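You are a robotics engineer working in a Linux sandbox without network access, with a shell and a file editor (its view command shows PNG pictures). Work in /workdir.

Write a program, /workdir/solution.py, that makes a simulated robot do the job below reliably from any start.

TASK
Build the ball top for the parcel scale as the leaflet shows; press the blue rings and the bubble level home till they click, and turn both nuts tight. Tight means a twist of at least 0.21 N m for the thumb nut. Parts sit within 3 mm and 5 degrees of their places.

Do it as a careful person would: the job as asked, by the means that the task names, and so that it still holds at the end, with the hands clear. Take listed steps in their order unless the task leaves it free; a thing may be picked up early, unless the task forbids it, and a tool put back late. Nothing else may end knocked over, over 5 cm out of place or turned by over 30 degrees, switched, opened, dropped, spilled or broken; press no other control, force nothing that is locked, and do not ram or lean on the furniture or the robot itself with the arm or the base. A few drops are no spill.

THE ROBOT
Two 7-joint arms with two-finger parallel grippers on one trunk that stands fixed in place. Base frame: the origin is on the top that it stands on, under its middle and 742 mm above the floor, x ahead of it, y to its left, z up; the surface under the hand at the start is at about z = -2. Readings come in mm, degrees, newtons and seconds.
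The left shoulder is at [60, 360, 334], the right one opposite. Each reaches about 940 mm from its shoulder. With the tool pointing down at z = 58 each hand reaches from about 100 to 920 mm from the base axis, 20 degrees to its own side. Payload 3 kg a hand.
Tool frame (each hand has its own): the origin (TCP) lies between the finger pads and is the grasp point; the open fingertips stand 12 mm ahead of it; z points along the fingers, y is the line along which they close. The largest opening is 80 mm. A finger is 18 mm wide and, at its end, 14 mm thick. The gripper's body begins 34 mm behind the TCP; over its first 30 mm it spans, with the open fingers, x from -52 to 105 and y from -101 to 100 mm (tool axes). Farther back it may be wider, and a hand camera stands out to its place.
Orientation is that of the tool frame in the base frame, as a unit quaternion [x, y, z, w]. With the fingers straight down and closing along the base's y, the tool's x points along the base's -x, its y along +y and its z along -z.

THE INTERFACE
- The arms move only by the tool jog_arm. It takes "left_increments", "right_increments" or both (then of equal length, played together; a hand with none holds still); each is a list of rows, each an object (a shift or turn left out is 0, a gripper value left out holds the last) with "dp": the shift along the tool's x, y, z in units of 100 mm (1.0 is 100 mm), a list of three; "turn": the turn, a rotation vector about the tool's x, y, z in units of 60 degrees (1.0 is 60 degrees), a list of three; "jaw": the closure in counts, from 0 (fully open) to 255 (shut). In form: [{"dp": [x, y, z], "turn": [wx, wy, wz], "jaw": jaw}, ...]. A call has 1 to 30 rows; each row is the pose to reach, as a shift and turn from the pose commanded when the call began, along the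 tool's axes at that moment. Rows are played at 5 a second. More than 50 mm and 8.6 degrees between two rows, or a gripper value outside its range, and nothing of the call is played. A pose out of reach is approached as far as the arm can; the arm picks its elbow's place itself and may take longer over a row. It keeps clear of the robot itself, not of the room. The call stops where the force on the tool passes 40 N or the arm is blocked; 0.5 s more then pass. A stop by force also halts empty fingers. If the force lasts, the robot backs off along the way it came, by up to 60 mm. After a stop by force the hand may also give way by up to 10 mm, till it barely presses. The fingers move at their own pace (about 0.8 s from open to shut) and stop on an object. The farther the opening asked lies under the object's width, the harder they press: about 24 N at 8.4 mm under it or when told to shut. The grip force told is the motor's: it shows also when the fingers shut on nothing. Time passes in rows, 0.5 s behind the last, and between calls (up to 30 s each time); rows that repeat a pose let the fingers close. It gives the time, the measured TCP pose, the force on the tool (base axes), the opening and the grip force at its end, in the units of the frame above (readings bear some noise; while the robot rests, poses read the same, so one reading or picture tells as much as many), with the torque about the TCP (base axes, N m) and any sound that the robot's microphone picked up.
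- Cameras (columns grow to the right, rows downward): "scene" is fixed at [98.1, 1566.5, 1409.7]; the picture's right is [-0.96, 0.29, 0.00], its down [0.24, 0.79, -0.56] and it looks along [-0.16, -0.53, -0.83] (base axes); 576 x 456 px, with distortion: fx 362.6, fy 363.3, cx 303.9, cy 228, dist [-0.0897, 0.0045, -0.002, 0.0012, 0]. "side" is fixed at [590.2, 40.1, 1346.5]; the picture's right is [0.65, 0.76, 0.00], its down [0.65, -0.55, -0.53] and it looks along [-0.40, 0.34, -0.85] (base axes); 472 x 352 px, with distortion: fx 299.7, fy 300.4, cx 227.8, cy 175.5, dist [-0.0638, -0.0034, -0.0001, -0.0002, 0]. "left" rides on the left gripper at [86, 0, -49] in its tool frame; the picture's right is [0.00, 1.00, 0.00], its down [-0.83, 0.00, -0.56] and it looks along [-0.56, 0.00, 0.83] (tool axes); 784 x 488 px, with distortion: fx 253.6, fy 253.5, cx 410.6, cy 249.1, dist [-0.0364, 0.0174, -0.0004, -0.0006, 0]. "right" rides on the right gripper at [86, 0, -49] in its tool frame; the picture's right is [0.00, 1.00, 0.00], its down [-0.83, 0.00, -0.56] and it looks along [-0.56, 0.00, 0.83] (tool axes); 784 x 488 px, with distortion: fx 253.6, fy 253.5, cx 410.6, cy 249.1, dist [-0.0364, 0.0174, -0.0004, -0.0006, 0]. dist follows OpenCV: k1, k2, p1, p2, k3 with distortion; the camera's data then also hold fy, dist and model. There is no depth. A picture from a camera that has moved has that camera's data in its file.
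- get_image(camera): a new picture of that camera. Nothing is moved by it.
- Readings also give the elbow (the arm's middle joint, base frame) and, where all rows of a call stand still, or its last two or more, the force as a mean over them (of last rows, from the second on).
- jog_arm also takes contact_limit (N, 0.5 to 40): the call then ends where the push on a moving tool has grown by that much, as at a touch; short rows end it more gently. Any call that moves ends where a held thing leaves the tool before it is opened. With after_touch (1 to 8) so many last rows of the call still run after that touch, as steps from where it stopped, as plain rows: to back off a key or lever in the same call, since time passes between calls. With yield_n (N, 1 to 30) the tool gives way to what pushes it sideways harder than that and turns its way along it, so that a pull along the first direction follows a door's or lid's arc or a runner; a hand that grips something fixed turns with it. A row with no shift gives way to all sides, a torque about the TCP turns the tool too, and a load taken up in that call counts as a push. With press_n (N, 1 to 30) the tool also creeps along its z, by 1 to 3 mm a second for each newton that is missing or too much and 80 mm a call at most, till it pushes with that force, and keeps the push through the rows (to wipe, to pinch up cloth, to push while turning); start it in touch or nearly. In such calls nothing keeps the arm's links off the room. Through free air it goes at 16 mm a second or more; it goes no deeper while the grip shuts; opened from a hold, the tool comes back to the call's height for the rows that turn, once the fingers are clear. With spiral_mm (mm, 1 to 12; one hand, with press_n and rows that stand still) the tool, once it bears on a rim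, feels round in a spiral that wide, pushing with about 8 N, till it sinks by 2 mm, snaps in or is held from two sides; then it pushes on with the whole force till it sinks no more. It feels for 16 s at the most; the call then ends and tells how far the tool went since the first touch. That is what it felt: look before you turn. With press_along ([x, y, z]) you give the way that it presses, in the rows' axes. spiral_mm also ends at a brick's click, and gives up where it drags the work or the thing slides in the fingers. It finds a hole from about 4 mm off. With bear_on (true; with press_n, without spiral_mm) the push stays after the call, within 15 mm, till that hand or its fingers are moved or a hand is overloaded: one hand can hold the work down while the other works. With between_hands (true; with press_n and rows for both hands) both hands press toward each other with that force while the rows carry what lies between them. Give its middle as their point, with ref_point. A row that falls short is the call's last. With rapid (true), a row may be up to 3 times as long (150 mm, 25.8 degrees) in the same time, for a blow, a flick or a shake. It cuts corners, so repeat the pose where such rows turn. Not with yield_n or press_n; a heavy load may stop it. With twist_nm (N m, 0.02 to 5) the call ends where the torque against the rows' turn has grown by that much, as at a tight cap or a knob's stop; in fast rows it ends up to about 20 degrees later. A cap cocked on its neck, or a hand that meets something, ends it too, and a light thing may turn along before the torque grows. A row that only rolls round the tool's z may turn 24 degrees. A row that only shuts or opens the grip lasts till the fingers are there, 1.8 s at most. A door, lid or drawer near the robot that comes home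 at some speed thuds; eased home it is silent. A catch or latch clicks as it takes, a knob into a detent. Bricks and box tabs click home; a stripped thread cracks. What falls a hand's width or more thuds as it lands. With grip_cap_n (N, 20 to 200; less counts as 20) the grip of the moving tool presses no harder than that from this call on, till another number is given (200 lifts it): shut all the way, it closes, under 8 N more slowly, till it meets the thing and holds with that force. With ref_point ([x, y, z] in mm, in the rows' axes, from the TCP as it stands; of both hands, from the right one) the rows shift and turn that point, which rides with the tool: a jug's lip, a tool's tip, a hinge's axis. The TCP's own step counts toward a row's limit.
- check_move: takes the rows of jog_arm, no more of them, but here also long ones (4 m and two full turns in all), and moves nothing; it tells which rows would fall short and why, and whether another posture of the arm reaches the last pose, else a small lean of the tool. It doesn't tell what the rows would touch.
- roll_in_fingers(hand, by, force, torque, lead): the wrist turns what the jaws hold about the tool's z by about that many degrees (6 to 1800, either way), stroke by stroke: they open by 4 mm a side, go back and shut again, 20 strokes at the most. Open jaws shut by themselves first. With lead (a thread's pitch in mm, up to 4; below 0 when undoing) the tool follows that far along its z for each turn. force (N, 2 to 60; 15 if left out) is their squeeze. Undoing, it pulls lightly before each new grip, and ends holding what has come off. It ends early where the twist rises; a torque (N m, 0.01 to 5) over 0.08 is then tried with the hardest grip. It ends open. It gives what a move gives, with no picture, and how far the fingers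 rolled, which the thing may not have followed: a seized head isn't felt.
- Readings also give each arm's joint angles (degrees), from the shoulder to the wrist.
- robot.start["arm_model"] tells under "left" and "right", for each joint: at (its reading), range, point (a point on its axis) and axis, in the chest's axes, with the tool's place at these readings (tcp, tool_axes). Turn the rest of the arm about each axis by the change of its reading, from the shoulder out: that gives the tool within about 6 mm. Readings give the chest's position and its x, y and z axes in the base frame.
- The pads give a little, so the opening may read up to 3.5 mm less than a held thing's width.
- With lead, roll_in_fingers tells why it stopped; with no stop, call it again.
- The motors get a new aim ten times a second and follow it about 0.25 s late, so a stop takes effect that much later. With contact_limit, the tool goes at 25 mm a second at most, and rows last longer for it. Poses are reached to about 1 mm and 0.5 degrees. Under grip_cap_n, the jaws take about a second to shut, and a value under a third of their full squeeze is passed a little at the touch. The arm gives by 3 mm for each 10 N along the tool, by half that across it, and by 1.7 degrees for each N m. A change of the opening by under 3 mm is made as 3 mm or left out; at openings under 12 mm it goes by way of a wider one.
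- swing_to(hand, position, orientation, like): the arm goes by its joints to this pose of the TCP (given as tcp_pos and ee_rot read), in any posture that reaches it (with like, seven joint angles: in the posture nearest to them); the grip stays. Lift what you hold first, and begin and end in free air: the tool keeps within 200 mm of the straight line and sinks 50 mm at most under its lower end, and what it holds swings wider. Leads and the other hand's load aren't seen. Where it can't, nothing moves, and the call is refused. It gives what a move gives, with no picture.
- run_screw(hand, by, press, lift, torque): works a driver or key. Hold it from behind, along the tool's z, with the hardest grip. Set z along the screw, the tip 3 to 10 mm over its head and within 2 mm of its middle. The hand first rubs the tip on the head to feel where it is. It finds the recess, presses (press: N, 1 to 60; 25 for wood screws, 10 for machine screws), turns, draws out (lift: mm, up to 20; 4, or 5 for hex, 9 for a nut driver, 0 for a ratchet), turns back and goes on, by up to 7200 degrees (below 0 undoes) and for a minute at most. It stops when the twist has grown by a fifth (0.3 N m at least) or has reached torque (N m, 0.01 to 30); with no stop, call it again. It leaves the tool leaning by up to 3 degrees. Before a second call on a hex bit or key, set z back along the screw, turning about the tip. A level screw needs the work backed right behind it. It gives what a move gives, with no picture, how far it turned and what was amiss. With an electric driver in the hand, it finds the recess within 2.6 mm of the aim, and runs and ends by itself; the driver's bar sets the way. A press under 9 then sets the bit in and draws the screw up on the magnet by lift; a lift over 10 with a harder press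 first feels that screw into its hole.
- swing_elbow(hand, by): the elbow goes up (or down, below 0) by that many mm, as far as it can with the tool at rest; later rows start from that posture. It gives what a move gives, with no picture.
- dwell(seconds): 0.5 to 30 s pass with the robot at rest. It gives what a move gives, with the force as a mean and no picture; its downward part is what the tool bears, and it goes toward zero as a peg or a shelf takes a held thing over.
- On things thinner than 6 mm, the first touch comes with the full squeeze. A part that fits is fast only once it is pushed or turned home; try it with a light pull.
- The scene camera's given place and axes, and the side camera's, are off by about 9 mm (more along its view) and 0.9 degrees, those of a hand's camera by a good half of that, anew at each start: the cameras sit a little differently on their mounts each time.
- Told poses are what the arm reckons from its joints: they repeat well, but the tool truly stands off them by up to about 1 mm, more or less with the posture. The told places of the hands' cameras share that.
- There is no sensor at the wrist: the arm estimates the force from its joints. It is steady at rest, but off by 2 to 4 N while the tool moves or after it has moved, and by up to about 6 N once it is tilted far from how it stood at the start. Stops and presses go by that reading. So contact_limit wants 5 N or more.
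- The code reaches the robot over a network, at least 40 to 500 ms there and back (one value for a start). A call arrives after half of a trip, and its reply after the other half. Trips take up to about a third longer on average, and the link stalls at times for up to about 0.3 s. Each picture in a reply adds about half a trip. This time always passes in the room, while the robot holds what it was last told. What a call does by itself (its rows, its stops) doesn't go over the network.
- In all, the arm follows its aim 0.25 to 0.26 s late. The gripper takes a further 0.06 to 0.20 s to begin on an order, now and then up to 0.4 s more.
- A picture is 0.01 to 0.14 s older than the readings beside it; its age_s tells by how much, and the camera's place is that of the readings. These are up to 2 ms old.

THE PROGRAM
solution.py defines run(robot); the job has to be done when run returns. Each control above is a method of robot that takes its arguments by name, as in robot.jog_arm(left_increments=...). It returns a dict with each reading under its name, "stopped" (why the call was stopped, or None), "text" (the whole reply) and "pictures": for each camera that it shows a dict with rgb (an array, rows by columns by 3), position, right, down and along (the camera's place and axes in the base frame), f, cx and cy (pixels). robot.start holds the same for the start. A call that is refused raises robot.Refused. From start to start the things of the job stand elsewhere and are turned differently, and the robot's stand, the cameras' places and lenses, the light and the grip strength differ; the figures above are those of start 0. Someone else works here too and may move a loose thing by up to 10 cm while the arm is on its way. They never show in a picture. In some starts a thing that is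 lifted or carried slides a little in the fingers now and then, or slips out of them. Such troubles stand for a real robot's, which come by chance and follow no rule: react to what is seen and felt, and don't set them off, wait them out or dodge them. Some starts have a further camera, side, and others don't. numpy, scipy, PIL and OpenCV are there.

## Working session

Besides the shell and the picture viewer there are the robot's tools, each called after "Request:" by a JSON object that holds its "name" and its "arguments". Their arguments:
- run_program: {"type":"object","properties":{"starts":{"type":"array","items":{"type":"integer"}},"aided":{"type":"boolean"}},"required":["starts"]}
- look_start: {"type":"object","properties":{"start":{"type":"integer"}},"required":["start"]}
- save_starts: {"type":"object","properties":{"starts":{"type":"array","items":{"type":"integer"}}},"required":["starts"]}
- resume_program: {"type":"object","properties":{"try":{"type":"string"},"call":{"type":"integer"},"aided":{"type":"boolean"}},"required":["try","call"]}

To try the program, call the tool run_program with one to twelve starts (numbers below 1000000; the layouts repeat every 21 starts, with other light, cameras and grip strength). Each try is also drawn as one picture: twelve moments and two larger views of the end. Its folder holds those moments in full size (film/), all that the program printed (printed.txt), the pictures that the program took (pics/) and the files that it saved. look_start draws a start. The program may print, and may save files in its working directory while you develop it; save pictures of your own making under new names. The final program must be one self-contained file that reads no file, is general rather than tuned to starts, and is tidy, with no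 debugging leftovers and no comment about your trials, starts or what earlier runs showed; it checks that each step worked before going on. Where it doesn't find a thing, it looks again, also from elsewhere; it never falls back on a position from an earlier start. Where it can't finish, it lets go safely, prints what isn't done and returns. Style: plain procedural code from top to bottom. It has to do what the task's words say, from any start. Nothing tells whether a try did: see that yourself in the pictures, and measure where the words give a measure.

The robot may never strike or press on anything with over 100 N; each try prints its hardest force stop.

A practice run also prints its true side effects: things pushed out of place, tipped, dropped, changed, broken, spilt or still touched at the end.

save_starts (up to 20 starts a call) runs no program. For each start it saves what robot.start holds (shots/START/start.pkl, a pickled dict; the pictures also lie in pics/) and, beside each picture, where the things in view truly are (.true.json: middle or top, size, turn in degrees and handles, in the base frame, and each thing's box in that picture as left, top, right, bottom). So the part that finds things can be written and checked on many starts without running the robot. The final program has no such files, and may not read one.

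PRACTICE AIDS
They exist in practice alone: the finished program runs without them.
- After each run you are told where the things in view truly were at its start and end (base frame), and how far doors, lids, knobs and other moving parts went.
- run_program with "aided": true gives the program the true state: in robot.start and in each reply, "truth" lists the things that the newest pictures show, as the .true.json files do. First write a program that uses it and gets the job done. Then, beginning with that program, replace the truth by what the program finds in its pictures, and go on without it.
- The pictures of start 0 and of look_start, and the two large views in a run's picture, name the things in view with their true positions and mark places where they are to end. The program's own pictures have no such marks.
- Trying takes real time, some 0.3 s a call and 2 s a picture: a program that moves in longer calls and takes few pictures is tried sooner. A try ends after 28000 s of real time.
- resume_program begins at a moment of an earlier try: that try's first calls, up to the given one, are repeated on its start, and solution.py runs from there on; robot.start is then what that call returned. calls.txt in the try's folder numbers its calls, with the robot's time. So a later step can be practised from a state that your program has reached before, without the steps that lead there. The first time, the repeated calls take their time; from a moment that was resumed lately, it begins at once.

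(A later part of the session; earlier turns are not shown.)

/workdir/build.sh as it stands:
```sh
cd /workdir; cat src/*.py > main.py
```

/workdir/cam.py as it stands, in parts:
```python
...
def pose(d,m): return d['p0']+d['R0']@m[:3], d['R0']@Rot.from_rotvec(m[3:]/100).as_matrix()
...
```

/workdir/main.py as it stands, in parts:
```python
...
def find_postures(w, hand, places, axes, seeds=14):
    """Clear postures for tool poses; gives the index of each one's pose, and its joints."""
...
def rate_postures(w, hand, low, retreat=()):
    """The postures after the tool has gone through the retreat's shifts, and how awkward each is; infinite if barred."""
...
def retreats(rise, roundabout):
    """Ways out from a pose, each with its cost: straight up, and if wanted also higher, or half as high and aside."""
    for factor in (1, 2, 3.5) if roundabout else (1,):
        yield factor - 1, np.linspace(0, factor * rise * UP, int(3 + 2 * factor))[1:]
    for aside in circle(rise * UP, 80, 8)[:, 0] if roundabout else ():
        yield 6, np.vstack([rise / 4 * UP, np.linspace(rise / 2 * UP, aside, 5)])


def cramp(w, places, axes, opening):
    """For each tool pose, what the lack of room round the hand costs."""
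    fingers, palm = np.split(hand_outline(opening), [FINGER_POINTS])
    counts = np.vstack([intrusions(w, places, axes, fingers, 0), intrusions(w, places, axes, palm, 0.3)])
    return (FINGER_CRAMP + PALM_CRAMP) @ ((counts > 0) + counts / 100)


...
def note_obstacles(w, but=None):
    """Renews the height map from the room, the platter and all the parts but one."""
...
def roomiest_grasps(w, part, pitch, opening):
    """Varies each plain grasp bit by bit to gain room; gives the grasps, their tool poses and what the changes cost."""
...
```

```bash
cd /workdir && cat src/80_place.py src/90_run.py; cat sol_dev.py log.py sims.sh t44.py
```

```text
# ---------------------------------------------------------------- setting in

def see_held(w, hold, view):
    """Measures anew how the part lies in the fingers, where it may have slid, and masks it in the picture.

    A ball's outline is too faint to tell its distance, so it is only looked for across the line of sight.
    """
    expected, bar = held_pose(hold, view.tool), hold.kind == "bar"
    shifts = shift_grid(5, 0.5, 8) @ turn([0, 0, expected[3]]).T
    if hold.kind == "ball":
        shifts = shift_grid(0, 0, 5)[:, 2:] * unit(np.cross(view.tool[0] - camera_pose(view)[0], view.tool[1][:, 1]))
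    pose, fit = likeliest_shift(hold.kind, [view], expected, shifts, 0.5 if hold.kind == "ball" else 3)
    if fit > 0.2:
        if hold.kind != "ball":
            pose = fit_part(hold.kind, [view], pose, (2, 1, 2, 0.01 + 0.3 * bar, 0.01 + bar), (3 + 3 * bar, 2))[0]
        vars(hold).update(vars(make_hold(hold.kind, hold.hand, pose, view.tool)))
        note_load(w, hold)
    w.robot.note("   held", hold.kind, round(fit, 2), (pose - expected)[:3] @ pose_axes(expected), (pose - expected)[3:])
    ahead = w.load[hold.hand][w.load[hold.hand][:, 0] < CAMERA_IN_TOOL[0] + 30]
    corners = project(view, view.tool[0] + ahead @ view.tool[1].T).clip(-2000, 3000)
    cv2.fillConvexPoly(view.clear, cv2.convexHull(np.rint(corners).astype(np.int32)), 0)


def track_platter(w, views):
    """Measures the platter's pose anew, also if someone has moved it; gives how far it has moved, or None."""
    pose, share = fit_platter(w, views, w.platter, (3, 3, 1, 2, 0.001))
    w.robot.note("   platter", round(share, 2), pose[:4] - w.platter[:4])
    if share < (0.4 if np.abs(pose[:4] - w.platter[:4]).max() < 2 else 0.55):
        pose = spot_platter(w, views[0], 0.6, 3)
        if pose is None:
            return None
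    moved = np.abs(pose[:4] - w.platter[:4]).max()
    w.platter, w.bench = pose, pose[2] - PLATTER_TOP
    if moved > 3:
        note_obstacles(w)
    return moved


def bring_over(w, hold, spot):
    """Carries a part to just above its spot and lines it up by eye; tells whether that worked."""
    hand, entry = hold.hand, KINDS[hold.kind].entry
    for _ in range(3):
        plan = plan_setting(w, hold, spot)
        if not plan or not swing(w, hand, plan.joints):
            return False
        for go, height in ((move, 18), (steer, 10), (steer, 4)):
            if height > 4:
                view = take_picture(w, hand)
                see_held(w, hold, view)
                moved = track_platter(w, [view])
                if moved is None:
                    return False
                if moved > 8:
                    break
            place, axes = tool_for(hold, on_platter(w, spot, entry + height), w.platter[3] + plan.yaw)
            if not go(w, hand, place, axes, speed=3 * height + 10) or not holding(w, hold):
                return False
        else:
            w.robot.note("   off", (held_pose(hold, pose_of(w, hand))[:3] - on_platter(w, spot, entry)) @ pose_axes(held_pose(hold, pose_of(w, hand))))
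            return True
    return False


def push_till_click(w, hand):
    """Pushes down from a touch, harder each time, with no more travel than the arm's give and the click take up."""
    for force in (12, 20, 30):
        if not w.clicked:
            feel_down(w, hand, 2.5 + 0.25 * force, speed=5, force=force)
    return w.clicked


def lower(w, hold, lowest):
    """Lowers a held part, on past passing touches, till its base is that low or it rests; gives how low it got."""
    for _ in range(4):
        before = base_height(w, hold)
        if before < lowest + 1 or feel_down(w, hold.hand, before - lowest) or base_height(w, hold) > before - 1.5:
            break
    w.robot.note("   base", round(base_height(w, hold), 1))
    return base_height(w, hold)


def insert(w, hold):
    """Lowers a lined-up part into its place, feeling for the way in where it catches; tells whether it went in."""
    lowest = release_height(hold)
    inside = lowest + (8 if hold.kind == "nut" else 4)
    for reach in (3, 4, None):
        if lower(w, hold, lowest) < inside or w.clicked:
            return holding(w, hold)
        if not reach or hold.kind == "ball" or not holding(w, hold):
            break
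        play(w, hold.hand, [{}] * 8, press_n=4, spiral_mm=reach, press_along=(-hold.axes[:, 2]).tolist())
        if base_height(w, hold) < inside:
            return holding(w, hold)
    return False


def press_home(w, hand, kind, spot):
    """Presses on a ring or the level with the fingertips; tells whether it clicked."""
    axes = tool_axes(heading(-w.aim[hand][1][:, 0]))
    top = on_platter(w, spot, KINDS[kind].seat + KINDS[kind].height + FINGERTIP)
    move(w, hand, top + 16 * UP, axes, speed=60)
    set_opening(w, hand, 25 if kind == "ring" else 0)
    steer(w, hand, top + 8 * UP, axes, speed=30)
    feel_down(w, hand, 12, speed=5)
    push_till_click(w, hand)
    w.robot.note("   fingertips", w.clicked, pose_of(w, hand)[0] - top)
    move(w, hand, top + HOVER * UP, axes, speed=100)
    return w.clicked


def roll_room(w, hand):
    """How far the tool can roll about its axis from here, backward and forward."""
    (place, axes), room = w.aim[hand], []
    for way in (-1, 1):
        joints, angle = joints_of(w, hand), 0
        while angle < 360:
            rolled = axes @ turn([0, 0, way * (angle + 10)])
            joints, reached = solve_joints(hand, joints, place, rolled, 4)
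            spare = np.minimum(joints - JOINT_RANGE[0], JOINT_RANGE[1] - joints)[0]
            if (not reached or (spare < [3, 3, 3, 2, 3, 3, 20]).any()
                    or arm_gap(w, hand, joints, joints_of(w, OTHER[hand]), JOG_MARGIN) < 7
                    or hand_room(w, place[None], rolled[None], hand_outline(NUT_OPENING)[FINGER_POINTS:]) < 2):
                break
            angle += 10
        room.append(angle)
    return room


def roll(w, hand, angle, step=22.0, sink=0.0, **options):
    """Rolls the tool about its axis, clockwise from above, by a step a row."""
    count = min(int(abs(angle) / step) + 1, 30)
    return play(w, hand, [{"dp": [0, 0, sink * k / count / 100], "turn": [0, 0, angle * k / count / 60]}
                          for k in range(1, count + 1)], **options)


def start_thread(w, hold, angle):
    """Turns a nut about its own axis, however it lies in the fingers, with a light push."""
    turns = np.linspace(0, -angle * hold.axes[:, 2], int(angle / 8) + 2)[1:]
    shifts = [hold.offset - turn(vector) @ hold.offset - hold.axes[:, 2] for vector in turns]
    play(w, hold.hand, [{"dp": (shift / 100).tolist(), "turn": (vector / 60).tolist()}
                        for shift, vector in zip(shifts, turns)], twist_nm=0.4)


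def stroke(w, hand, angle, step, limit):
    """Grips the nut, turns it and lets go; tells whether it resisted with the limit or let the fingers slip."""
    grip(w, hand)
    roll(w, hand, angle, step, twist_nm=limit)
    resisted, loaded = "torque grew" in w.reading["text"], w.reading[hand + "_moment"][2]
    set_opening(w, hand, NUT_OPENING)
    w.robot.note("   stroke", angle, resisted, round(loaded - w.reading[hand + "_moment"][2], 2))
    return resisted or abs(loaded - w.reading[hand + "_moment"][2]) > 1.2 * TIGHT


def tighten(w, hold):
    """Runs a nut down its stud stroke by stroke till it is tight; tells whether it is."""
    hand, start = hold.hand, held_pose(hold, pose_of(w, hold.hand))[:3] + KINDS["nut"].grip * UP
    turned = min(roll_room(w, hand)[1], 160)
    start_thread(w, hold, turned)
    set_opening(w, hand, NUT_OPENING)
    while turned < 11 * 360:
        move(w, hand, start - min(turned / 360 + 1, 6.5) * UP, tool_axes(heading(-w.aim[hand][1][:, 0])))
        roll(w, hand, -(roll_room(w, hand)[0] // 30 * 30 or 20))
        angle = max(roll_room(w, hand)[1], 20)
        if stroke(w, hand, angle, 22, 1.4 * TIGHT) and turned > 3.5 * 360:
            roll(w, hand, -min(roll_room(w, hand)[0], 60))
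            if stroke(w, hand, 30, 3, 1.7 * TIGHT):
                return True
        turned += angle
    return False


def bulge(view, pose):
    """By how much the middle of a ball's place outshines what is round it; the flat floor of an empty cup doesn't."""
    chart = make_chart(pose, 10, 0.5)
    grey, distance = flatten(view, chart, pose[2] + GLINT_HEIGHT)[0].mean(2), np.hypot(*(chart.points - pose[:2]).T)
    return grey[distance < 6].max() / (np.percentile(grey[(distance > 7.5) & (distance < 9)], 90) + 1) - 1


def in_place(w, kind, spot, views):
    """Whether the pictures show a part of that kind on its spot."""
    pose = seat_pose(w, kind, spot)
    if not views:
        return False
    if kind == "ball":
        score = np.median([bulge(view, pose) for view in views])
    elif kind == "bar":
        score = likeliest_shift(kind, views, pose, shift_grid(2, 2, 0), 3)[1]
    else:
        score = max(part_score(kind, views, make_chart(pose, 30, 1.25), pose[2] + rise)[20:29, 20:29].max()
                    for rise in ((0, 4, 8) if kind == "nut" else (0,)))
    w.robot.note("   check", kind, spot, round(score, 2))
    return score > 0.42


def set_in(w, hold, spot):
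    """Puts a held part in its place, makes it fast and lets go; tells whether that felt and looks right."""
    hand, kind, w.clicked = hold.hand, KINDS[hold.kind], False
    if not bring_over(w, hold, spot):
        return False
    done = insert(w, hold)
    if done:
        w.robot.note("   in", (held_pose(hold, pose_of(w, hand))[:3] - on_platter(w, spot, 0)) @ pose_axes(held_pose(hold, pose_of(w, hand))))
        if hold.kind in CLICKING:
            done = push_till_click(w, hand)
        if hold.kind == "nut":
            done = tighten(w, hold)
        let_go(w, hand, kind.width + 9)
    shift_by(w, hand, (kind.entry + HOVER - base_height(w, hold)) * UP, speed=100 if done else 50)
    if not done:
        return False
    view = take_picture(w, hand)
    track_platter(w, [view])
    return w.clicked or in_place(w, hold.kind, spot, [view])


def make_fast(w, kind, spot):
    """Presses home or tightens a part that already lies on its spot; tells whether it is fast."""
    if kind != "nut" and (kind not in CLICKING or w.clicked):
        return True
    plan = plain_setting(w, kind, spot)
    if plan:
        use_hand(w, plan.hand)
        set_opening(w, plan.hand, NUT_OPENING)
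    if not plan or not swing(w, plan.hand, plan.joints):
        return False
    track_platter(w, [take_picture(w, plan.hand)])
    if kind in CLICKING:
        return press_home(w, plan.hand, kind, spot)
    move(w, plan.hand, plan.place + 7 * UP, speed=16, contact_limit=8)
    grip(w, plan.hand)
    tight = holding(w, plan.hold) and tighten(w, plan.hold)
    let_go(w, plan.hand, NUT_OPENING)
    withdraw(w, plan, plan.place)
    return tight


# ---------------------------------------------------------------- the job

def new_world(robot):
    w = SimpleNamespace(robot=robot, reading=robot.start, bench=-4.0, random=np.random.default_rng(0),
                        mount={hand: np.zeros(6) for hand in SIDE}, load={hand: np.zeros((0, 3)) for hand in SIDE},
                        clicked=False, built=[], parts=[], misses=[], tall=np.zeros(MAP_SHAPE, np.float32))
    w.aim = {hand: pose_of(w, hand) for hand in SIDE}
    w.dead_ends = {hand: [] for hand in SIDE}
    w.bracket = {hand: told_bracket(w, hand) for hand in SIDE}
    return w


def take_stock(w):
    """Surveys the bench, and takes the platter and the parts out of the room's map, since they will move."""
    list_parts(w, survey(w), w.platter, 540)
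    points = map_points()
    w.front = min(pose[:2] @ w.wall[0] for pose in [w.platter] + [part.pose for part in w.parts])
    covered = np.any([platter_footprint(w, points, 10)] + [footprint(p.kind, p.pose, points, 8) for p in w.parts], 0)
    w.room[((w.room < 3.5) | covered) & (w.tall == 0) & (w.room < WALL_HEIGHT)] = 0
    count, labels = cv2.connectedComponents(np.uint8(w.room > 0))
    sizes = np.bincount(labels[grow(np.uint8(covered), 9) == 0], minlength=count)
    w.room[(sizes[labels] < 4) & (w.room < 45)] = 0
    note_obstacles(w)


def look_about(w, middle, reach=260.0):
    """Finds the platter and the loose parts round a place anew; gives the pictures."""
    hand, bearing = w.main, heading(middle[:3] - shoulder(w.main))
    use_hand(w, hand)
    set_opening(w, hand, 80)
    views = [look_at(w, hand, middle, 290, bearing + yaw, slant)
             for yaw, slant in ((0, 4), (-70, 22), (-25, 26), (25, 26), (70, 22))]
    views = list(filter(None, views))
    if views:
        track_platter(w, views)
        list_parts(w, views, middle, reach)
        note_obstacles(w)
    w.robot.note("   looked about", len(views), [k for k in KINDS if missing(w, k)], [(p.kind, *p.pose[:3].round().tolist(), round(float(p.score), 2)) for p in w.parts if p.score < 0.7 or p.pose[2] > 10])
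    return views


def choose_part(w, kind, spot):
    """The loose part of a kind that is easiest to get, with its grasp; None if there is none."""
    best = None
    for part in sorted((part for part in w.parts if part.kind == kind), key=lambda part: -part.score):
        grasp = None if best and best.cost < 5 else choose_grasp(w, part, spot)
        if grasp:
            grasp.part, grasp.cost = part, grasp.cost + 10 * misses(w, part)
            best = grasp if not best or grasp.cost < best.cost else best
    return best


def search_bench(w):
    """Finds the platter and all the loose parts anew."""
    use_hand(w, w.main)
    set_opening(w, w.main, 80)
    views = look_closely(w)
    if views:
        track_platter(w, views[3:] + views[:3])
        list_parts(w, views, w.platter, 680)
        note_obstacles(w)
    w.robot.note("   looked everywhere", len(views), [k for k in KINDS if missing(w, k)], [(p.kind, *p.pose[:3].round().tolist(), round(float(p.score), 2)) for p in w.parts if p.score < 0.7 or p.pose[2] > 10])


def fetch(w, kind, spot):
    """Picks up a part and sets it in, or else puts it where it is easier to take; tells whether it is in."""
    grasp = choose_part(w, kind, spot)
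    if not grasp:
        w.dead_ends = {hand: [] for hand in SIDE}
        grasp = choose_part(w, kind, spot)
    if not grasp:
        raise Unfinished(f"no {kind} is in sight and in reach")
    w.robot.note("STEP", grasp.part.kind.replace("fallen ", "F"), spot, grasp.part.pose[:3], grasp.hand, round(grasp.cost, 1), grasp.direct, grasp.opening, "pitch", round(np.degrees(np.arcsin(grasp.axes[2, 0]))), *grasp.dbg)
    hold = pick_up(w, grasp.part, grasp)
    w.misses.append(grasp.part.pose[:3])
    if hold and grasp.direct and set_in(w, hold, spot):
        return True
    if hold and hold.kind != kind:
        hold = right_cup(w, hold) if kind == "cup" else right_bar(w, hold)
    if hold and holding(w, hold):
        setting = plain_setting(w, kind, spot)
        if any(holding(w, hold) and put_down(w, hold, setting.hand if setting else w.main) for _ in range(3)):
            if grasp.direct:
                look_about(w, w.platter)
            return False
        if holding(w, hold):
            raise Unfinished(f"there is no way on with the {kind}")
    w.robot.note("FAILED")
    released = hold and not len(w.load[hold.hand])
    w.load = {hand: np.zeros((0, 3)) for hand in SIDE}
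    if not released:
        look_about(w, pose_of(w, hold.hand)[0] if hold else grasp.part.pose)
    return False


def build_step(w, kind, spot):
    """Gets one part in. While one of its kind is missing, that may lie on this very spot, or anywhere on the bench."""
    w.dead_ends, w.clicked = {hand: [] for hand in SIDE}, False
    for _ in range(10):
        if missing(w, kind) and in_place(w, kind, spot, look_about(w, w.platter)):
            if make_fast(w, kind, spot):
                return
        else:
            if missing(w, kind):
                search_bench(w)
            if fetch(w, kind, spot):
                return
    raise Unfinished(f"the {kind} wouldn't go in")


def build(w):
    for kind in KINDS:
        for spot in KINDS[kind].spots:
            if not any(part.kind == kind and part.spot == spot for part in w.built):
                w.robot.save(w)
                build_step(w, kind, spot)
                w.built.append(SimpleNamespace(kind=kind, spot=spot))


def stand_clear(w):
    """Sets down what a hand still holds, right where it is, and takes the arms away."""
    for hand in SIDE:
        if len(w.load[hand]):
            place = w.aim[hand][0]
            feel_down(w, hand, place[2] - w.bench)
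            let_go(w, hand, w.reading[hand + "_opening"] + 9)
            move(w, hand, place, speed=80)
        park(w, hand)


def run(robot):
    w = new_world(robot)
    try:
        take_stock(w)
        build(w)
        print("The ball top is built.")
    except (Unfinished, robot.Refused) as reason:
        lacking = {kind: len(KINDS[kind].spots) - sum(part.kind == kind for part in w.built) for kind in KINDS}
        print(f"Not finished: {reason}. Not fitted:", ", ".join(f"{n} x {kind}" for kind, n in lacking.items() if n))
    stand_clear(w)
import sys,os; sys.path.insert(0,'/workdir')
import main
from log import Log,restore
def run(robot):
    robot=Log(robot)
    if robot.start['time']>5:
        f=open('/workdir/resume.txt').read().strip(); robot.n=int(f.split('state')[-1][:-2])+(robot.start is not robot._r.start)
        main.told_bracket=lambda w,h:None; main.take_stock=lambda w:(restore(w,f),main.note_obstacles(w))
    main.run(robot)
"""dev: logging proxy round the robot; saves views with readings"""
import numpy as np, pickle, time
np.set_printoptions(precision=1,suppress=True,linewidth=200)
class Log:
    def __init__(s,robot):
        s._r=robot; s.Refused=robot.Refused; s.start=robot.start
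        if 'left_tcp_pos' not in s.start: s.start=robot.dwell(seconds=.5)
        s.last=s.start; s.f=open('log.txt','w'); s.n=0; s.t0=time.time(); s.meta=[]
    def note(s,*a): print(*a,file=s.f,flush=True)
    def save(s,w):
        import zlib
        d={k:v for k,v in w.__dict__.items() if k not in('robot','hand_maps','arm_map')}; d['reading']={k:v for k,v in w.reading.items() if k!='pictures'}
        open(f'state{s.n}.z','wb').write(zlib.compress(pickle.dumps(d),1)); s.note('saved',s.n)
    def __getattr__(s,name):
        def call(**kw):
            s.n+=1
            h=kw.get('hand') or kw.get('camera') or ('left' if 'left_increments' in kw else 'right')
            try: r=getattr(s._r,name)(**kw)
            except s.Refused as e: s.n-=1; s.note(s.n,name,h,'REFUSED',e,np.array(kw.get('position',0)),np.array(kw.get('like',0))); raise
            if name=='get_image':
                p=r['pictures'][h]
                s.meta.append(dict(n=s.n,hand=h,pic={k:v for k,v in p.items() if k!='rgb'},reading={k:v for k,v in s.last.items() if k.startswith(('left_','right_'))},truth=r.get('truth')))
                pickle.dump(s.meta,open('meta.pkl','wb')); s.note(s.n,'pic',len(s.meta)-1,h)
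            elif h+'_tcp_pos' in r:
                s.last=r
                extra=[l.replace('the commanded pose','cp').replace('the force on the tool','F')[:110] for l in r['text'].split('\n') if not l.startswith(('left_','right_','chest','time','head','left joints','right joints','stops so far'))]
                s.note(s.n,f"{r['time']:.0f}s/{time.time()-s.t0:.0f}",name[:5],h[0],*[f'{k[:5]}={v}' for k,v in kw.items() if isinstance(v,(int,float))],np.array(r[h+'_tcp_pos']),'F',np.array(r[h+'_wrist_force']).round().astype(int),'Mz',r[h+'_moment'][2],'op',r[h+'_opening'],'q',np.round(r[h+'_joint angles']).astype(int),
                       ('dq %.0f'%np.abs(np.array(kw['like'])-r[h+'_joint angles']).max()) if 'like' in kw else '',*extra)
            return r
        return call
def restore(w,f,keep=('reading',)):
    import zlib
    w.__dict__.update({k:v for k,v in pickle.loads(zlib.decompress(open(f,'rb').read())).items() if k not in keep})
#!/bin/bash
# sims.sh run... : dry runs on two processors
sh build.sh; printf 'runs/%s\n' "$@" | OMP_NUM_THREADS=1 OPENBLAS_NUM_THREADS=1 timeout ${TO:-570} xargs -P2 -n1 python sim.py 2>&1 | grep -v " high \|^  *all" | sed 's/  */ /g;s/\([cbrln], \)\{2,\}/. /g;s/\[ /[/g'
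from sim import *
import pickle
d='runs/'+sys.argv[1]; f=d+'/stock.pkl'
if os.path.exists(f) and not os.environ.get('FRESH'): w=pickle.load(open(f,'rb')); w.robot=Fake(w); note_obstacles(w)
else: w=start(d); pickle.dump(SimpleNamespace(**{k:v for k,v in vars(w).items() if k not in('robot','hand_maps','arm_map')}),open(f,'wb'))
if __name__=='__main__':
  for xy in sys.argv[2:]:
    part=min(w.parts,key=lambda p:np.linalg.norm(p.pose[:2]-eval(xy))); note_obstacles(w,part); G=None
    for pitch in eval(os.environ.get('P','0,12,-12')):
        t=time.time(); g=plan_grasp(w,part,os.environ.get('H','left'),pitch); G=G or g; print(part.kind,pitch,f'{time.time()-t:.1f}s',g and (round(g.cost,1),g.opening,*g.dbg,g.joints.round()))
  ch=make_chart(part.pose,150,.75); im=np.ascontiguousarray(hcol(w.hand_maps[0]-2.5)[cells(ch.points)])
  for p in (G.place+hand_outline(G.opening)@G.axes.T if G else ()): cv2.circle(im,tuple(((p[:2]-ch.points[0,0])/.75).astype(int)[::-1].tolist()),1,(255,255,255))
  show([im[::-1,::-1]],name=sys.argv[1])
```

```bash
cd /workdir && cat src/55_room.py src/60_parts.py; cat sim.py
```

```text
# ---------------------------------------------------------------- the room

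def stereo_points(w, first, second):
    """Points on the edges in the room that two pictures agree on."""
    eye, other_eye = camera_pose(first)[0], camera_pose(second)[0]
    base, right, span = np.linalg.norm(other_eye - eye), unit(other_eye - eye), 160
    down = unit(np.cross(right, UP))
    lens = np.array([[250, 0, 500 + span], [0, 250, 500], [0, 0, 1]])
    to_rays = np.array([right, down, np.cross(right, down)]).T @ np.linalg.inv(lens)
    least = 250 * base / (eye[2] - w.bench + 40)
    pair = []
    for view, slide in ((first, 0), (second, least)):
        matrix = view.lens @ camera_pose(view)[1].T @ to_rays @ [[1, 0, -slide], [0, 1, 0], [0, 0, 1]]
        pair.append(warp(np.dstack([view.rgb, cv2.erode(view.uncovered, np.ones((5, 5)))]), matrix, (1000 + span, 1000)))
    left, top, width, height = cv2.boundingRect(np.uint8(pair[0][:, span:, 3] > 0.99))
    one, two = (image[top:top + height, left:left + span + width] for image in pair)
    matcher = cv2.StereoSGBM_create(0, span, 3, P1=216, P2=1300, disp12MaxDiff=1, preFilterCap=63, uniquenessRatio=12,
                                    speckleWindowSize=40, speckleRange=1, mode=cv2.STEREO_SGBM_MODE_HH4)
    strips = zip(*(np.array_split(np.uint8(np.minimum(image[..., :3], 255)), 4) for image in (one, two)))
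    slides = np.vstack([matcher.compute(*strip) for strip in strips]) / 16
    rows, columns = np.indices(slides.shape)
    two = sample(two, np.stack([columns - slides, rows], -1))
    good = (slides > 0) & (one[..., 3] * two[..., 3] > 0.99) & (cv2.blur(np.abs(one - two).sum(2), (3, 3)) < 30)
    across, along = (np.abs(cv2.Sobel(one, -1, *order, scale=1 / 8)).max(2) for order in ((1, 0), (0, 1)))
    slope = np.hypot(across, along)
    good &= (across > 3) & (across > 0.4 * slope) & (slope > 0.8 * cv2.dilate(slope, np.ones((5, 5))))
    rays = np.c_[columns[good] + left, rows[good] + top, np.ones(good.sum())] @ to_rays.T
    return eye + rays * (250 * base / (least + slides[good]))[:, None]


def count_votes(clouds):
    """For each point of the clouds, how many of them have a point in the same small cube."""
    keys = [np.floor(cloud / 6 + 1000).astype(np.int64) @ [1, 2000, 4000000] for cloud in clouds]
    cubes, counts = np.unique(np.concatenate([np.unique(key) for key in keys]), return_counts=True)
    return counts[np.searchsorted(cubes, np.concatenate(keys))]


def find_boards(w, points):
    """A height map of the large leaning boards among the points, each as a clean plane."""
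    boards, spots, points = np.zeros(MAP_SHAPE, np.float32), map_points(), points - w.bench * UP
    points = points[points[:, 2] > 60]
    taken = np.zeros(MAP_SHAPE, np.uint8)
    taken[cells(points)] = 1
    labels, stats = cv2.connectedComponentsWithStats(grow(1 - grow(1 - grow(taken, 15), 30), 24))[1:3]
    for label in 1 + np.flatnonzero(stats[1:, cv2.CC_STAT_AREA] * CELL ** 2 > 10000):
        own = points[labels[cells(points)] == label]
        flat, weight = np.c_[own[:, :2], np.ones(len(own))], np.ones(len(own))
        for scale in (30, 15, 8, 5, 5):
            plane = np.linalg.lstsq(flat * weight[:, None], own[:, 2] * weight, rcond=None)[0]
            weight = 1 / (1 + ((flat @ plane - own[:, 2]) / scale) ** 2)
        if np.mean(weight > 0.3) > 0.6:
            own, foot, height = own[weight > 0.3], unit([-plane[1], plane[0]]), spots @ plane[:2] + plane[2]
            ends, top = np.percentile(own[:, :2] @ foot, [0.3, 99.7]), np.percentile(own[:, 2], 99.95)
            inset = np.minimum(spots @ foot - ends[0], ends[1] - spots @ foot)
            within = (inset > 0) & (height > -4) & (height < top + 80 * (inset > 50))
            boards[within] = np.maximum(boards, np.clip(height, 4, top + 5))[within]
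    return boards


def find_wall(w, views, points):
    """The wall's normal and distance: the edge where it meets the bench, or else the line behind all points."""
    chart = make_chart(w.platter, 750, CELL)
    edges = blend(views, chart, w.bench, faintest=2.0)[1]
    taken = np.zeros(MAP_SHAPE, np.float32)
    taken[cells(points)] = 1
    things = map_points()[(taken > 0) & (cv2.blur(taken, (5, 5)) > 0.2)] - w.platter[:2]
    lines = []
    for angle in np.radians(w.ahead + np.arange(-15, 15.1, 0.25)):
        normal = np.array([np.cos(angle), np.sin(angle)])
        hindmost = np.sort(things @ normal)[-15:][0]
        band = np.rint(((chart.points - w.platter[:2]) @ normal - hindmost) / CELL).astype(int) + 4
        near = (band >= 0) & (band < 45)
        length = np.bincount(band[near], np.maximum((edges[near] * np.exp(-2j * angle)).real - 0.2, 0), 45) * CELL
        if length.max() > 60:
            lines.append((length.max(), hindmost + (length.argmax() - 4) * CELL, normal))
        else:
            lines.append((-hindmost, hindmost, normal))
    w.dbg, depth, normal = max(lines, key=lambda found: found[0])
    return normal, depth + normal @ w.platter[:2]


def map_room(w, views):
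    """Makes a height map of all that stands on the bench, and of the wall behind it."""
    eyes = [camera_pose(view)[0] for view in views]
    clouds = [stereo_points(w, views[i], views[j]) for i in range(len(views)) for j in range(i)
              if 50 < np.linalg.norm(eyes[i] - eyes[j]) < 130 + 0.22 * eyes[i][2] and abs(eyes[i][2] - eyes[j][2]) < 80]
    clouds = [c[(c[:, 2] > w.bench - 8) & (np.linalg.norm(c[:, :2] - w.platter[:2], axis=1) < 900)] for c in clouds]
    points, votes = np.vstack(clouds), count_votes(clouds)
    w.tall = find_boards(w, points[votes >= 2])
    points = points[votes >= np.where(points[:, 2] > w.bench + 40, 4, 3)]
    for hand in SIDE:
        points = points[np.linalg.norm((points - shoulder(hand))[:, :2], axis=1) > 75 + 0.4 * points[:, 2]]
    w.room = np.zeros(MAP_SHAPE, np.float32)
    np.maximum.at(w.room, cells(points), points[:, 2] - w.bench)
    w.room = np.where(grow(w.tall, 9) > 0, w.tall, w.room)
    for view in views:
        mask_tall_things(w, view)
    w.wall = find_wall(w, views, points)
    w.room[map_points() @ w.wall[0] > w.wall[1]] = WALL_HEIGHT


def find_platter(w):
    """Looks over the bench from close to each shoulder till the platter shows; gives that picture."""
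    for hand in SIDE:
        park(w, OTHER[hand])
        for height, distance, slant in ((HIGH_SURVEY, 400, 12), (470, 520, 22), (470, 300, 0)):
            for bearing in np.array([0, -40, 40]) * SIDE[hand]:
                spot = shoulder(hand) + turn([0, 0, bearing]) @ [distance, 0, 0]
                view = look_at(w, hand, spot, height, bearing, slant)
                w.platter = view and spot_platter(w, view)
                if w.platter is not None:
                    return view
    return None


def look_round(w, hand, spots, height):
    views = []
    for x, y, yaw, slant in spots:
        spot = w.platter[:3] + turn([0, 0, w.ahead]) @ [x, y, 0]
        if np.linalg.norm(spot - shoulder(hand)) > 130:
            views.append(look_at(w, hand, spot, height, w.ahead + yaw, slant))
    return [view for view in views if view]


def look_closely(w):
    """Pictures of all the bench round the platter, and into the gaps beside the leaflet."""
    views = look_round(w, w.main, LOW_SPOTS, LOW_SURVEY)
    for side in (-1, 1):
        views += look_round(w, w.main, np.array(GAP_SPOTS) * [1, side, side, 1], LOW_SURVEY + 70)
    return views


def measure_room(w, views):
    measure_mount(views)
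    w.platter = fit_platter(w, views, w.platter, (20, 20, 20, 20, 0.001), calibrate=True)[0]
    w.bench = w.platter[2] - PLATTER_TOP
    map_room(w, views)


def survey(w):
    """Finds the platter, the bench's height, the camera's mount and what is in the way; gives the closer pictures."""
    set_obstacles(w, np.full(MAP_SHAPE, TALLEST_THING))
    for hand in SIDE:
        measure_mount([make_view(w, hand, w.reading["pictures"][hand])])
    for hand in SIDE:
        shift_by(w, hand, max(TALLEST_THING + 50 - w.aim[hand][0][2], 0) * UP)
        park(w, hand)
    first = find_platter(w)
    if not first:
        raise Unfinished("the platter wasn't found")
    w.main, askew = first.hand, 45 + 15 * SIDE[first.hand]
    w.ahead = (w.platter[3] + askew) % 90 - askew
    behind = (map_points() - w.platter[:2]) @ turn([0, 0, w.ahead])[:2, 0] > 270
    set_obstacles(w, np.where(behind, WALL_HEIGHT, TALLEST_THING))
    high = [first] + look_round(w, w.main, HIGH_SPOTS, HIGH_SURVEY)
    measure_room(w, high)
    set_obstacles(w, np.maximum(grow(w.room, 15) + 15, 120))
    low = look_closely(w)
    measure_room(w, high + low)
    return low


# ---------------------------------------------------------------- finding the parts

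def ramp(values, none, full):
    return np.clip((values - none) / (full - none), 0, 1)


def glint_score(views, chart, z):
    """How steadily a small bright glint shows at height z; a ball has one from every side."""
    score, total = 0, 0.05
    for view in views:
        size = 2 * int(2600 / (camera_pose(view)[0][2] - z)) + 3
        grey = np.float32(view.rgb).min(2)
        glint = cv2.morphologyEx(grey, cv2.MORPH_TOPHAT, np.ones((size, size)))
        glint, weight = flatten(view, chart, z, ramp(glint, 15, 50) * ramp(grey, 120, 170))
        near = cv2.dilate(glint, cv2.getStructuringElement(cv2.MORPH_ELLIPSE, (5, 5)))
        body = band_mean(flatten(view, chart, z, grey)[0], chart, 5, 9)
        alone = ramp(band_mean(glint, chart, 8, 14), 0.35, 0.1) * ramp(body, 175, 150) * ramp(body, 55, 80)
        score, total = score + weight * near * alone, total + weight
    return cv2.GaussianBlur(score / total, (0, 0), 1.2)


def part_score(kind, views, chart, base):
    """For each cell, from 0 to 1, how much it looks as if a round part stood there on that base height."""
    if kind == "ball":
        return np.max([glint_score(views, chart, base + z) for z in (19, 25)], 0)
    colour, edges, _ = blend(views, chart, base + KINDS[kind].height)
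    grey = colour.mean(2) + 8
    red, green, blue = np.moveaxis(colour, 2, 0) / grey
    plain = ramp(np.ptp(colour, axis=2) / grey, 0.4, 0.2)
    if kind == "fallen cup":
        return 5 * band_mean(np.abs(blend(views, chart, base + 28)[1]), chart, 0, 18) * band_mean(plain, chart, 0, 20) ** 3
    if kind == "ring":
        tint = ramp(blue - red, 0.15, 0.4)
        shape = np.minimum(circle_score(edges, chart, 11.3), circle_score(edges, chart, 20))
        return shape * band_mean(tint, chart, 13, 18) * ramp(band_mean(tint, chart, 0, 5), 1.0, 0.7)
    if kind == "nut":
        face = band_mean(grey, chart, 5, 11)
        dark = ramp(face / band_mean(grey, chart, 18, 23), 0.85, 0.65)
        even = ramp(band_mean(grey ** 2, chart, 5, 11) / face ** 2, 1.04, 1.01)
        holed = ramp(band_mean(grey, chart, 0, 3) / face, 1.15, 1.0)
        return circle_score(edges, chart, 14.3) * dark * even * holed * band_mean(plain, chart, 0, 12)
    if kind == "level":
        tint = ramp(green - blue, 0.1, 0.25) * ramp(green - red, -0.05, 0.02)
        return band_mean(tint, chart, 2, 6) * (1 - band_mean(tint, chart, 11, 16))
    collar = np.minimum(circle_score(edges, chart, 13), circle_score(edges, chart, 16.5))
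    flange = circle_score(blend(views, chart, base + 23)[1], chart, 19)
    metal = ramp(band_mean(grey, chart, 13.5, 16) / band_mean(grey, chart, 22, 26), 0.7, 0.9)
    return (collar + np.minimum(collar, flange)) / 1.5 * metal * band_mean(plain, chart, 0, 17) ** 3


def bar_poses(views, chart, base):
    """The poses of the long orange patches of about the bar's size."""
    colour = blend(views, chart, base + 20)[0]
    red, green, blue = np.moveaxis(colour, 2, 0) / (colour.mean(2) + 8)
    orange = cv2.morphologyEx(np.uint8((red - blue > 0.6) & (green - blue > 0.15)), cv2.MORPH_CLOSE, np.ones((5, 5)))
    for outline in cv2.findContours(orange.T.copy(), cv2.RETR_EXTERNAL, cv2.CHAIN_APPROX_NONE)[0]:
        middle, sides, yaw = cv2.minAreaRect(outline)
        if abs(max(sides) * chart.step - 2 * BAR_HALF) < 45 and 10 < min(sides) * chart.step < 60:
            middle = chart.points[0, 0] + np.array(middle) * chart.step
            yield np.array([*middle, base, yaw + 90 * (sides[0] < sides[1]), 0])


def cup_contour(eye):
    """The edges and flanks of a cup that show from any side, in its own frame."""
    pieces = [circle((0, 0, z), radius) for radius, z in ((15, 0), (19, 20), (19, 23), (16, 32), (12.75, 32))]
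    for radius, bottom, top in CUP_STEPS:
        graze = np.degrees(np.arccos(radius / max(np.hypot(*eye[:2]), radius)))
        for flank in turn(np.outer(heading(eye) + np.array([-graze, -30, -10, 10, 30, graze]), UP))[..., 0] * radius:
            pieces.append(line(flank + bottom * UP, flank + top * UP, (top - bottom) // 2))
    contour = np.vstack(pieces)
    x, y, z = (contour[:, :1] + unit(eye - contour[:, :1]) * np.arange(1, 30)[:, None]).T
    hidden = [(np.hypot(x, y) < radius - 0.1) & (z > bottom) & (z < top) for radius, bottom, top in CUP_STEPS]
    return contour[~np.any(hidden, (0, 1))]


def part_contour(kind, eye):
    """The edges of a part that show from the eye, in the part's own frame."""
    if kind == "fallen cup":
        return placed(cup_contour((eye - FALLEN_CUP[:3]) @ pose_axes(FALLEN_CUP)), FALLEN_CUP)
    if KINDS[kind].length:
        top, foot = (rectangle((BAR_HALF, KINDS[kind].radius), z, (30, 12)) for z in (KINDS[kind].height, 0))
        return np.vstack([top[np.abs(facing(top, eye) - 0.1) > 0.1], foot[facing(foot, eye) > 0.05]]
                         + [circle((x, 0, 26), 3.5, 16) for x in (-BAR_HOLE, BAR_HOLE) if kind == "bar"])
    if kind == "ball":
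        sight = unit(eye - 12.5 * UP)
        across = unit(np.cross(sight, [1, 0, 0]))
        return circle((0, 0, 0), 12.55) @ np.array([across, np.cross(sight, across), sight]) + [12.5 * UP, 0 * UP]
    rims = [(circle((0, 0, z), radius, int(8 + 2 * radius)), half) for radius, z, half in KINDS[kind].rims]
    return np.vstack([rim[half * facing(rim, eye) >= 0.25 * (half > 0)] for rim, half in rims])


def fit_part(kind, views, pose, spread, reaches):
    return fit_pose(views, lambda eye: part_contour(kind, eye), pose, spread, reaches)


def likeliest_shift(kind, views, pose, shifts, spread):
    return best_shift(views, lambda eye: part_contour(kind, eye), pose, shifts, spread)


def footprint(kind, pose, points, margin=0.0):
    """Which of the points on the bench a part covers."""
    local = np.abs((points - pose[:2]) @ turn([0, 0, pose[3]])[:2, :2])
    if KINDS[kind].length:
        return (local < [max(KINDS[kind].length / 2, 24) + margin, KINDS[kind].radius + margin]).all(-1)
    return np.hypot(local[..., 0], local[..., 1]) < KINDS[kind].radius + margin


def ball_rise(views, pose):
    """How far a ball lies over its supposed base, from where the lines of sight through its glint meet."""
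    chart, normal, pull = make_chart(pose, 10, 0.5), 0.01 * np.eye(3), np.zeros(3)
    for view in views:
        rgb, weight = flatten(view, chart, pose[2] + GLINT_HEIGHT)
        grey = rgb.min(2).ravel()
        glint = np.average(chart.points.reshape(-1, 2), 0, np.maximum(2 * grey - grey.max() - np.median(grey), 1e-9))
        sight = unit(camera_pose(view)[0] - pose[:3])
        across = weight.min() * (np.eye(3) - np.outer(sight, sight))
        normal, pull = normal + across, pull + across[:, :2] @ (glint - pose[:2])
    return np.clip(np.linalg.solve(normal, pull)[2], 0, 9)


def sight_of(view, pose):
    """How well a picture shows a place; about 1 from 300 mm above it."""
    return flatten(view, make_chart(pose, 20, 2.5), pose[2], view.clear)[1].mean()


def measure_part(kind, views, pose, score):
    """A part with its pose, from the pictures that show it best; one with a length is scored by how well it fits."""
    near = sorted(views, key=lambda view: -sight_of(view, pose))[:8 if kind == "ball" else 5]
    if kind == "ball":
        pose = likeliest_shift(kind, near, pose + [0, 0, ball_rise(near, pose), 0, 0], shift_grid(6, 6, 0), 5)[0]
    elif kind == "bar":
        shifts = (shift_grid(16, 10, 16, step=2) + 16 * UP) @ pose_axes(pose).T
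        tried = [(shape, *likeliest_shift(shape, near, pose + [0, 0, 0, 0, tilt], shifts, 20))
                 for shape in ("bar", "fallen bar") for tilt in range(-18, 19, 6)]
        fits = [(shape, *fit_part(shape, near, guess, (4, 4, 4, 6, 6), (4, 3, 2, 2)))
                for shape, guess, _ in sorted(tried, key=lambda found: -found[2])[:6]]
        kind, pose, score = max(((shape, *likeliest_shift(shape, near, guess, np.zeros((1, 3)), 1))
                                 for shape, guess, _ in fits), key=lambda found: found[2])
    elif kind == "fallen cup":
        tried = [likeliest_shift(kind, near, pose + [0, 0, 0, yaw, 0], shift_grid(20, 20, 0, step=1), 60)
                 for yaw in range(0, 360, 12)]
        pose, fit = max(tried, key=lambda found: found[1])
        pose, score = fit_part(kind, near, pose, (2, 2, 1, 10, 0.01), (2, 2))[0], 2.3 * fit
    else:
        pose = fit_part(kind, near, pose, (4, 4, 1, 6, 0.01), (3, 2, 2))[0]
    return SimpleNamespace(kind=kind, pose=pose, score=score)


def spot_parts(w, kind, views, chart, base, free, count):
    """The likeliest parts of a kind that lie at a base height on the free cells of a chart."""
    if kind == "bar":
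        rough = [(pose, 1) for pose in bar_poses(views, chart, base)]
    else:
        score = part_score(kind, views, chart, base) * free
        if kind == "fallen cup":
            score *= band_mean(free & (w.room[cells(chart.points)] < 3), chart, 0, 22) ** 3
        places, scores = peaks(score, chart, 1.4 * KINDS[kind].radius, 5 if kind == "fallen cup" else count)
        rough = [(np.array([*place, base, 0, 0]), score) for place, score in zip(places, scores)]
    found = [measure_part(kind, views, pose, score) for pose, score in rough if score > LEAST_SCORE]
    w.robot.note("   spotted", kind, round(base), [(*p[:2].round().tolist(), round(float(s), 2)) for p, s in rough], [(p.kind, p.pose.round().tolist(), round(float(p.score), 2)) for p in found]) if KINDS[kind].length else 0
    return sorted((part for part in found if part.score > LEAST_SCORE), key=lambda part: -part.score)[:count]


def misses(w, part):
    """How often picking up has failed at a part's place."""
    return sum(np.linalg.norm(place - part.pose[:3]) < 8 for place in w.misses)


def missing(w, kind):
    """How many parts of a kind are neither built in nor surely located."""
    sure = [part for part in w.parts if misses(w, part) < 2]
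    return max(len(KINDS[kind].spots) - sum(part.kind.endswith(kind) for part in sure + w.built), 0)


def list_parts(w, views, middle, reach):
    """Renews the list of the loose parts round a place; what isn't upright on the bench is sought as it may have fallen."""
    chart = make_chart(middle, reach + 25, 1.25)
    free = (w.room[cells(chart.points)] < 70) & (np.abs(chart.points - middle[:2]).max(2) < reach)
    for x, y, z, radius in FIXED_SPHERES[FIXED_SPHERES[:, 2] < 50]:
        free &= np.linalg.norm(chart.points - [x, y], axis=2) > radius
    w.parts = [part for part in w.parts if np.abs(part.pose[:2] - middle[:2]).max() > reach - KINDS[part.kind].length / 2
               or misses(w, part) > 1 or sum(sight_of(view, part.pose) for view in views) < 1]
    for part in w.parts:
        free &= ~footprint(part.kind, part.pose, chart.points, 8)
    for part in w.built:
        free &= ~footprint(part.kind, seat_pose(w, part.kind, part.spot), chart.points)
    layers = ((0, ~platter_footprint(w, chart.points, 8)), (PLATTER_TOP, platter_footprint(w, chart.points, 0)))
    for base, area in layers:
        for kind in ("bar", "ring", "level", "nut", "cup", "ball", "fallen cup"):
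            count = missing(w, kind.split()[-1])
            for part in spot_parts(w, kind, views, chart, w.bench + base, free & area, count) if count else ():
                w.parts.append(part)
                free &= ~footprint(part.kind, part.pose, chart.points, 8)


def note_obstacles(w, but=None):
    """Renews the height map from the room, the platter and all the parts but one."""
    heights, points = np.maximum(w.room, 2.5), map_points()
    heights[platter_footprint(w, points, 1)] = PLATTER_TOP
    for x, y, length, width, rounding, top in BODY_BLOCKS:
        heights[np.linalg.norm((np.abs(points - [x, y]) - [length, width]).clip(0), axis=2) < rounding] = top - w.bench
    for stud in STUDS:
        heights[np.linalg.norm(points - on_platter(w, stud)[:2], axis=2) < 5] = STUD_TOP
    for part in w.built:
        part.pose = seat_pose(w, part.kind, part.spot)
    for part in w.parts + w.built:
        if part is not but:
            covered = footprint(part.kind, part.pose, points, 1)
            heights[covered] = np.maximum(heights[covered], part.pose[2] - w.bench + KINDS[part.kind].height)
    set_obstacles(w, heights)
"""dev: kinematic dry run of all the planning on a surveyed room"""
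from ld import *
import main,os
class Fake:
    class Refused(Exception): pass
    def __init__(s,w): s.w=w; s.out=[]
    def note(s,*a):
        if a[0]=='STEP': s.out.append(f"{a[1]}{a[3][:2].round().astype(int)}{a[4][0]} c{a[5]:.0f}"+(f" p{a[9]}" if a[9] else '')+' RELAY'*(not a[6])+f' o{a[7]:.0f} {a[10]} r{a[12][0]}{a[12][1]} {a[13].astype(int)}' if a[5]>9 else a[1][0])
        elif a[0][0]!=' ': s.out.append(' '.join(map(str,a)))
    def save(s,w): pass
    def at(s,h,q,**k):
        o,f=link_frames(h,q); return {**s.w.reading,h+'_joint angles':q,h+'_tcp_pos':o[0,6],h+'_ee_rot':Rotation.from_matrix(f[0,6]).as_quat(),'stopped':None,'text':'','heard':'snap',**k}
    def swing_to(s,hand,like,**k): return s.at(hand,np.array(like))
    def jog_arm(s,**k):
        h='left' if 'left_increments' in k else 'right'; q=joints_of(s.w,h); p,a=s.w.aim[h]; op=s.w.reading[h+'_opening']; ok=[True]
        for r in k[h+'_increments']:
            if 'dp' in r: q,ok=solve_joints(h,q,p+a@np.array(r['dp'])*100,a@turn(np.array(r['turn'])*60),8); q=q[0]
            if 'jaw' in r: op=max(80*(1-r['jaw']/255),s.width if r['jaw']==255 else 0)
        if not ok[0]: s.note('SHORT',q.round())
        return s.at(h,q,**{h+'_opening':op})
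def seen(w,part,view): w.robot.width=KINDS[part.kind].width; return part.pose
main.take_picture=lambda w,h:None; main.spot_again=seen; main.see_held=lambda *a:None; main.track_platter=lambda *a:0; main.in_place=lambda *a:True; main.search_bench=main.look_about=lambda *a:[]
def tight(w,hold): r=sum(roll_room(w,hold.hand)); q=joints_of(w,hold.hand); r<250 and w.robot.note('roll',r,q.round(),arm_gap(w,hold.hand,q,joints_of(w,OTHER[hold.hand]),JOG_MARGIN)); return True
main.tighten=tight
sw=main.swing
def swing2(w,h,g):
    r=sw(w,h,g)
    if not r: w.robot.note('NOWAY',h,joints_of(w,h).round(),g.round())
    return r
main.swing=swing2
def start(d):
    f=d+'/stock.pkl'
    if not os.path.exists(f): pickle.dump(SimpleNamespace(**{k:v for k,v in vars(start0(d)).items() if k not in('robot','hand_maps','arm_map')}),open(f,'wb'))
    w=pickle.load(open(f,'rb')); w.robot=Fake(w); note_obstacles(w); return w
def start0(d):
    w,V,hi=world(d); main.survey=lambda w:V; w.robot=Fake(w); take_stock(w); w.aim={h:pose_of(w,h) for h in SIDE}; w.mount['right'][:]=1; w.reading.update(stopped=None,text=''); return w
if __name__=='__main__':
  for d in sys.argv[1:]:
    w=start(d); t=time.time()
    try: build(w); r='OK'
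    except Unfinished as e: r=f'UNFINISHED {e} {[(p.kind,p.pose[:2].round()) for p in w.parts if p.kind in str(e)]}'
    print(d[5:],f'{time.time()-t:.0f}s',', '.join(w.robot.out),r,flush=True)
```

```bash
cd /workdir && sh build.sh; P=0,12,-12,24,-24,-33,36,46,56 python t44.py 014_start5 644,43; H=right P=0,12,-12,24,-24,-33,36,46,56 python t44.py 014_start5 644,43
```

```text
ring 0 0.2s None
ring 12 0.2s None
ring -12 0.2s None
ring 24 0.2s None
ring -24 0.2s None
ring -33 0.2s None
ring 36 0.2s None
ring 46 0.2s None
ring 56 0.2s None
ring 0 0.2s None
ring 12 0.2s None
ring -12 0.2s None
ring 24 0.2s None
ring -24 0.2s None
ring -33 0.2s None
ring 36 0.2s None
ring 46 0.2s None
ring 56 0.2s None
```

```bash
cd /workdir && cat > t51.py <<'E'
import sys
from t44 import *
part=min(w.parts,key=lambda p:np.linalg.norm(p.pose[:2]-eval(sys.argv[2]))); note_obstacles(w,part); print(part, w.ahead)
for pitch in eval(os.environ.get('P','0,')):
  for op in (2*KINDS[part.kind].radius+12,2*KINDS[part.kind].radius+6,80):
    g,p,a,c=roomiest_grasps(w,part,pitch,op); t=c+cramp(w,p,a,op)
    for k in np.argsort(t)[:3]:
        idx,low=find_postures(w,'left',p[k:k+1],a[k:k+1])
        print(pitch,op,g[k].round(1),round(t[k],1),len(idx),[np.round(rate_postures(w,'left',low,r)[1].min(),1) for e,r in retreats(LIFT,True)] if len(idx) else '')
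E
python t51.py 014_start5 644,43
```

```text
namespace(kind='ring', pose=array([643.51,  43.04,  -2.86,   0.  ,   0.  ]), score=np.float32(0.6476847)) 1.088662018327625
0 52.0 [  0.    0.9  15.5   0.  126.4] 2.1 0 
0 52.0 [  0.    1.8  15.5   0.  124.5] 2.2 0 
0 52.0 [  0.    0.   15.5   0.  132. ] 12.2 0 
0 46.0 [  0.    0.   15.5  -0.6 126.7] 2.1 0 
0 46.0 [ -0.1   0.   15.5  -1.1 124.3] 2.4 0 
0 46.0 [ -1.5   0.   15.5   0.9 132. ] 6.5 0 
0 80 [  0.    1.   15.5  -0.7 126.1] 2.4 0 
0 80 [  0.    0.   15.5   0.  124. ] 5.0 0 
0 80 [ -2.1   0.   15.5   0.  132. ] 6.6 0 
```

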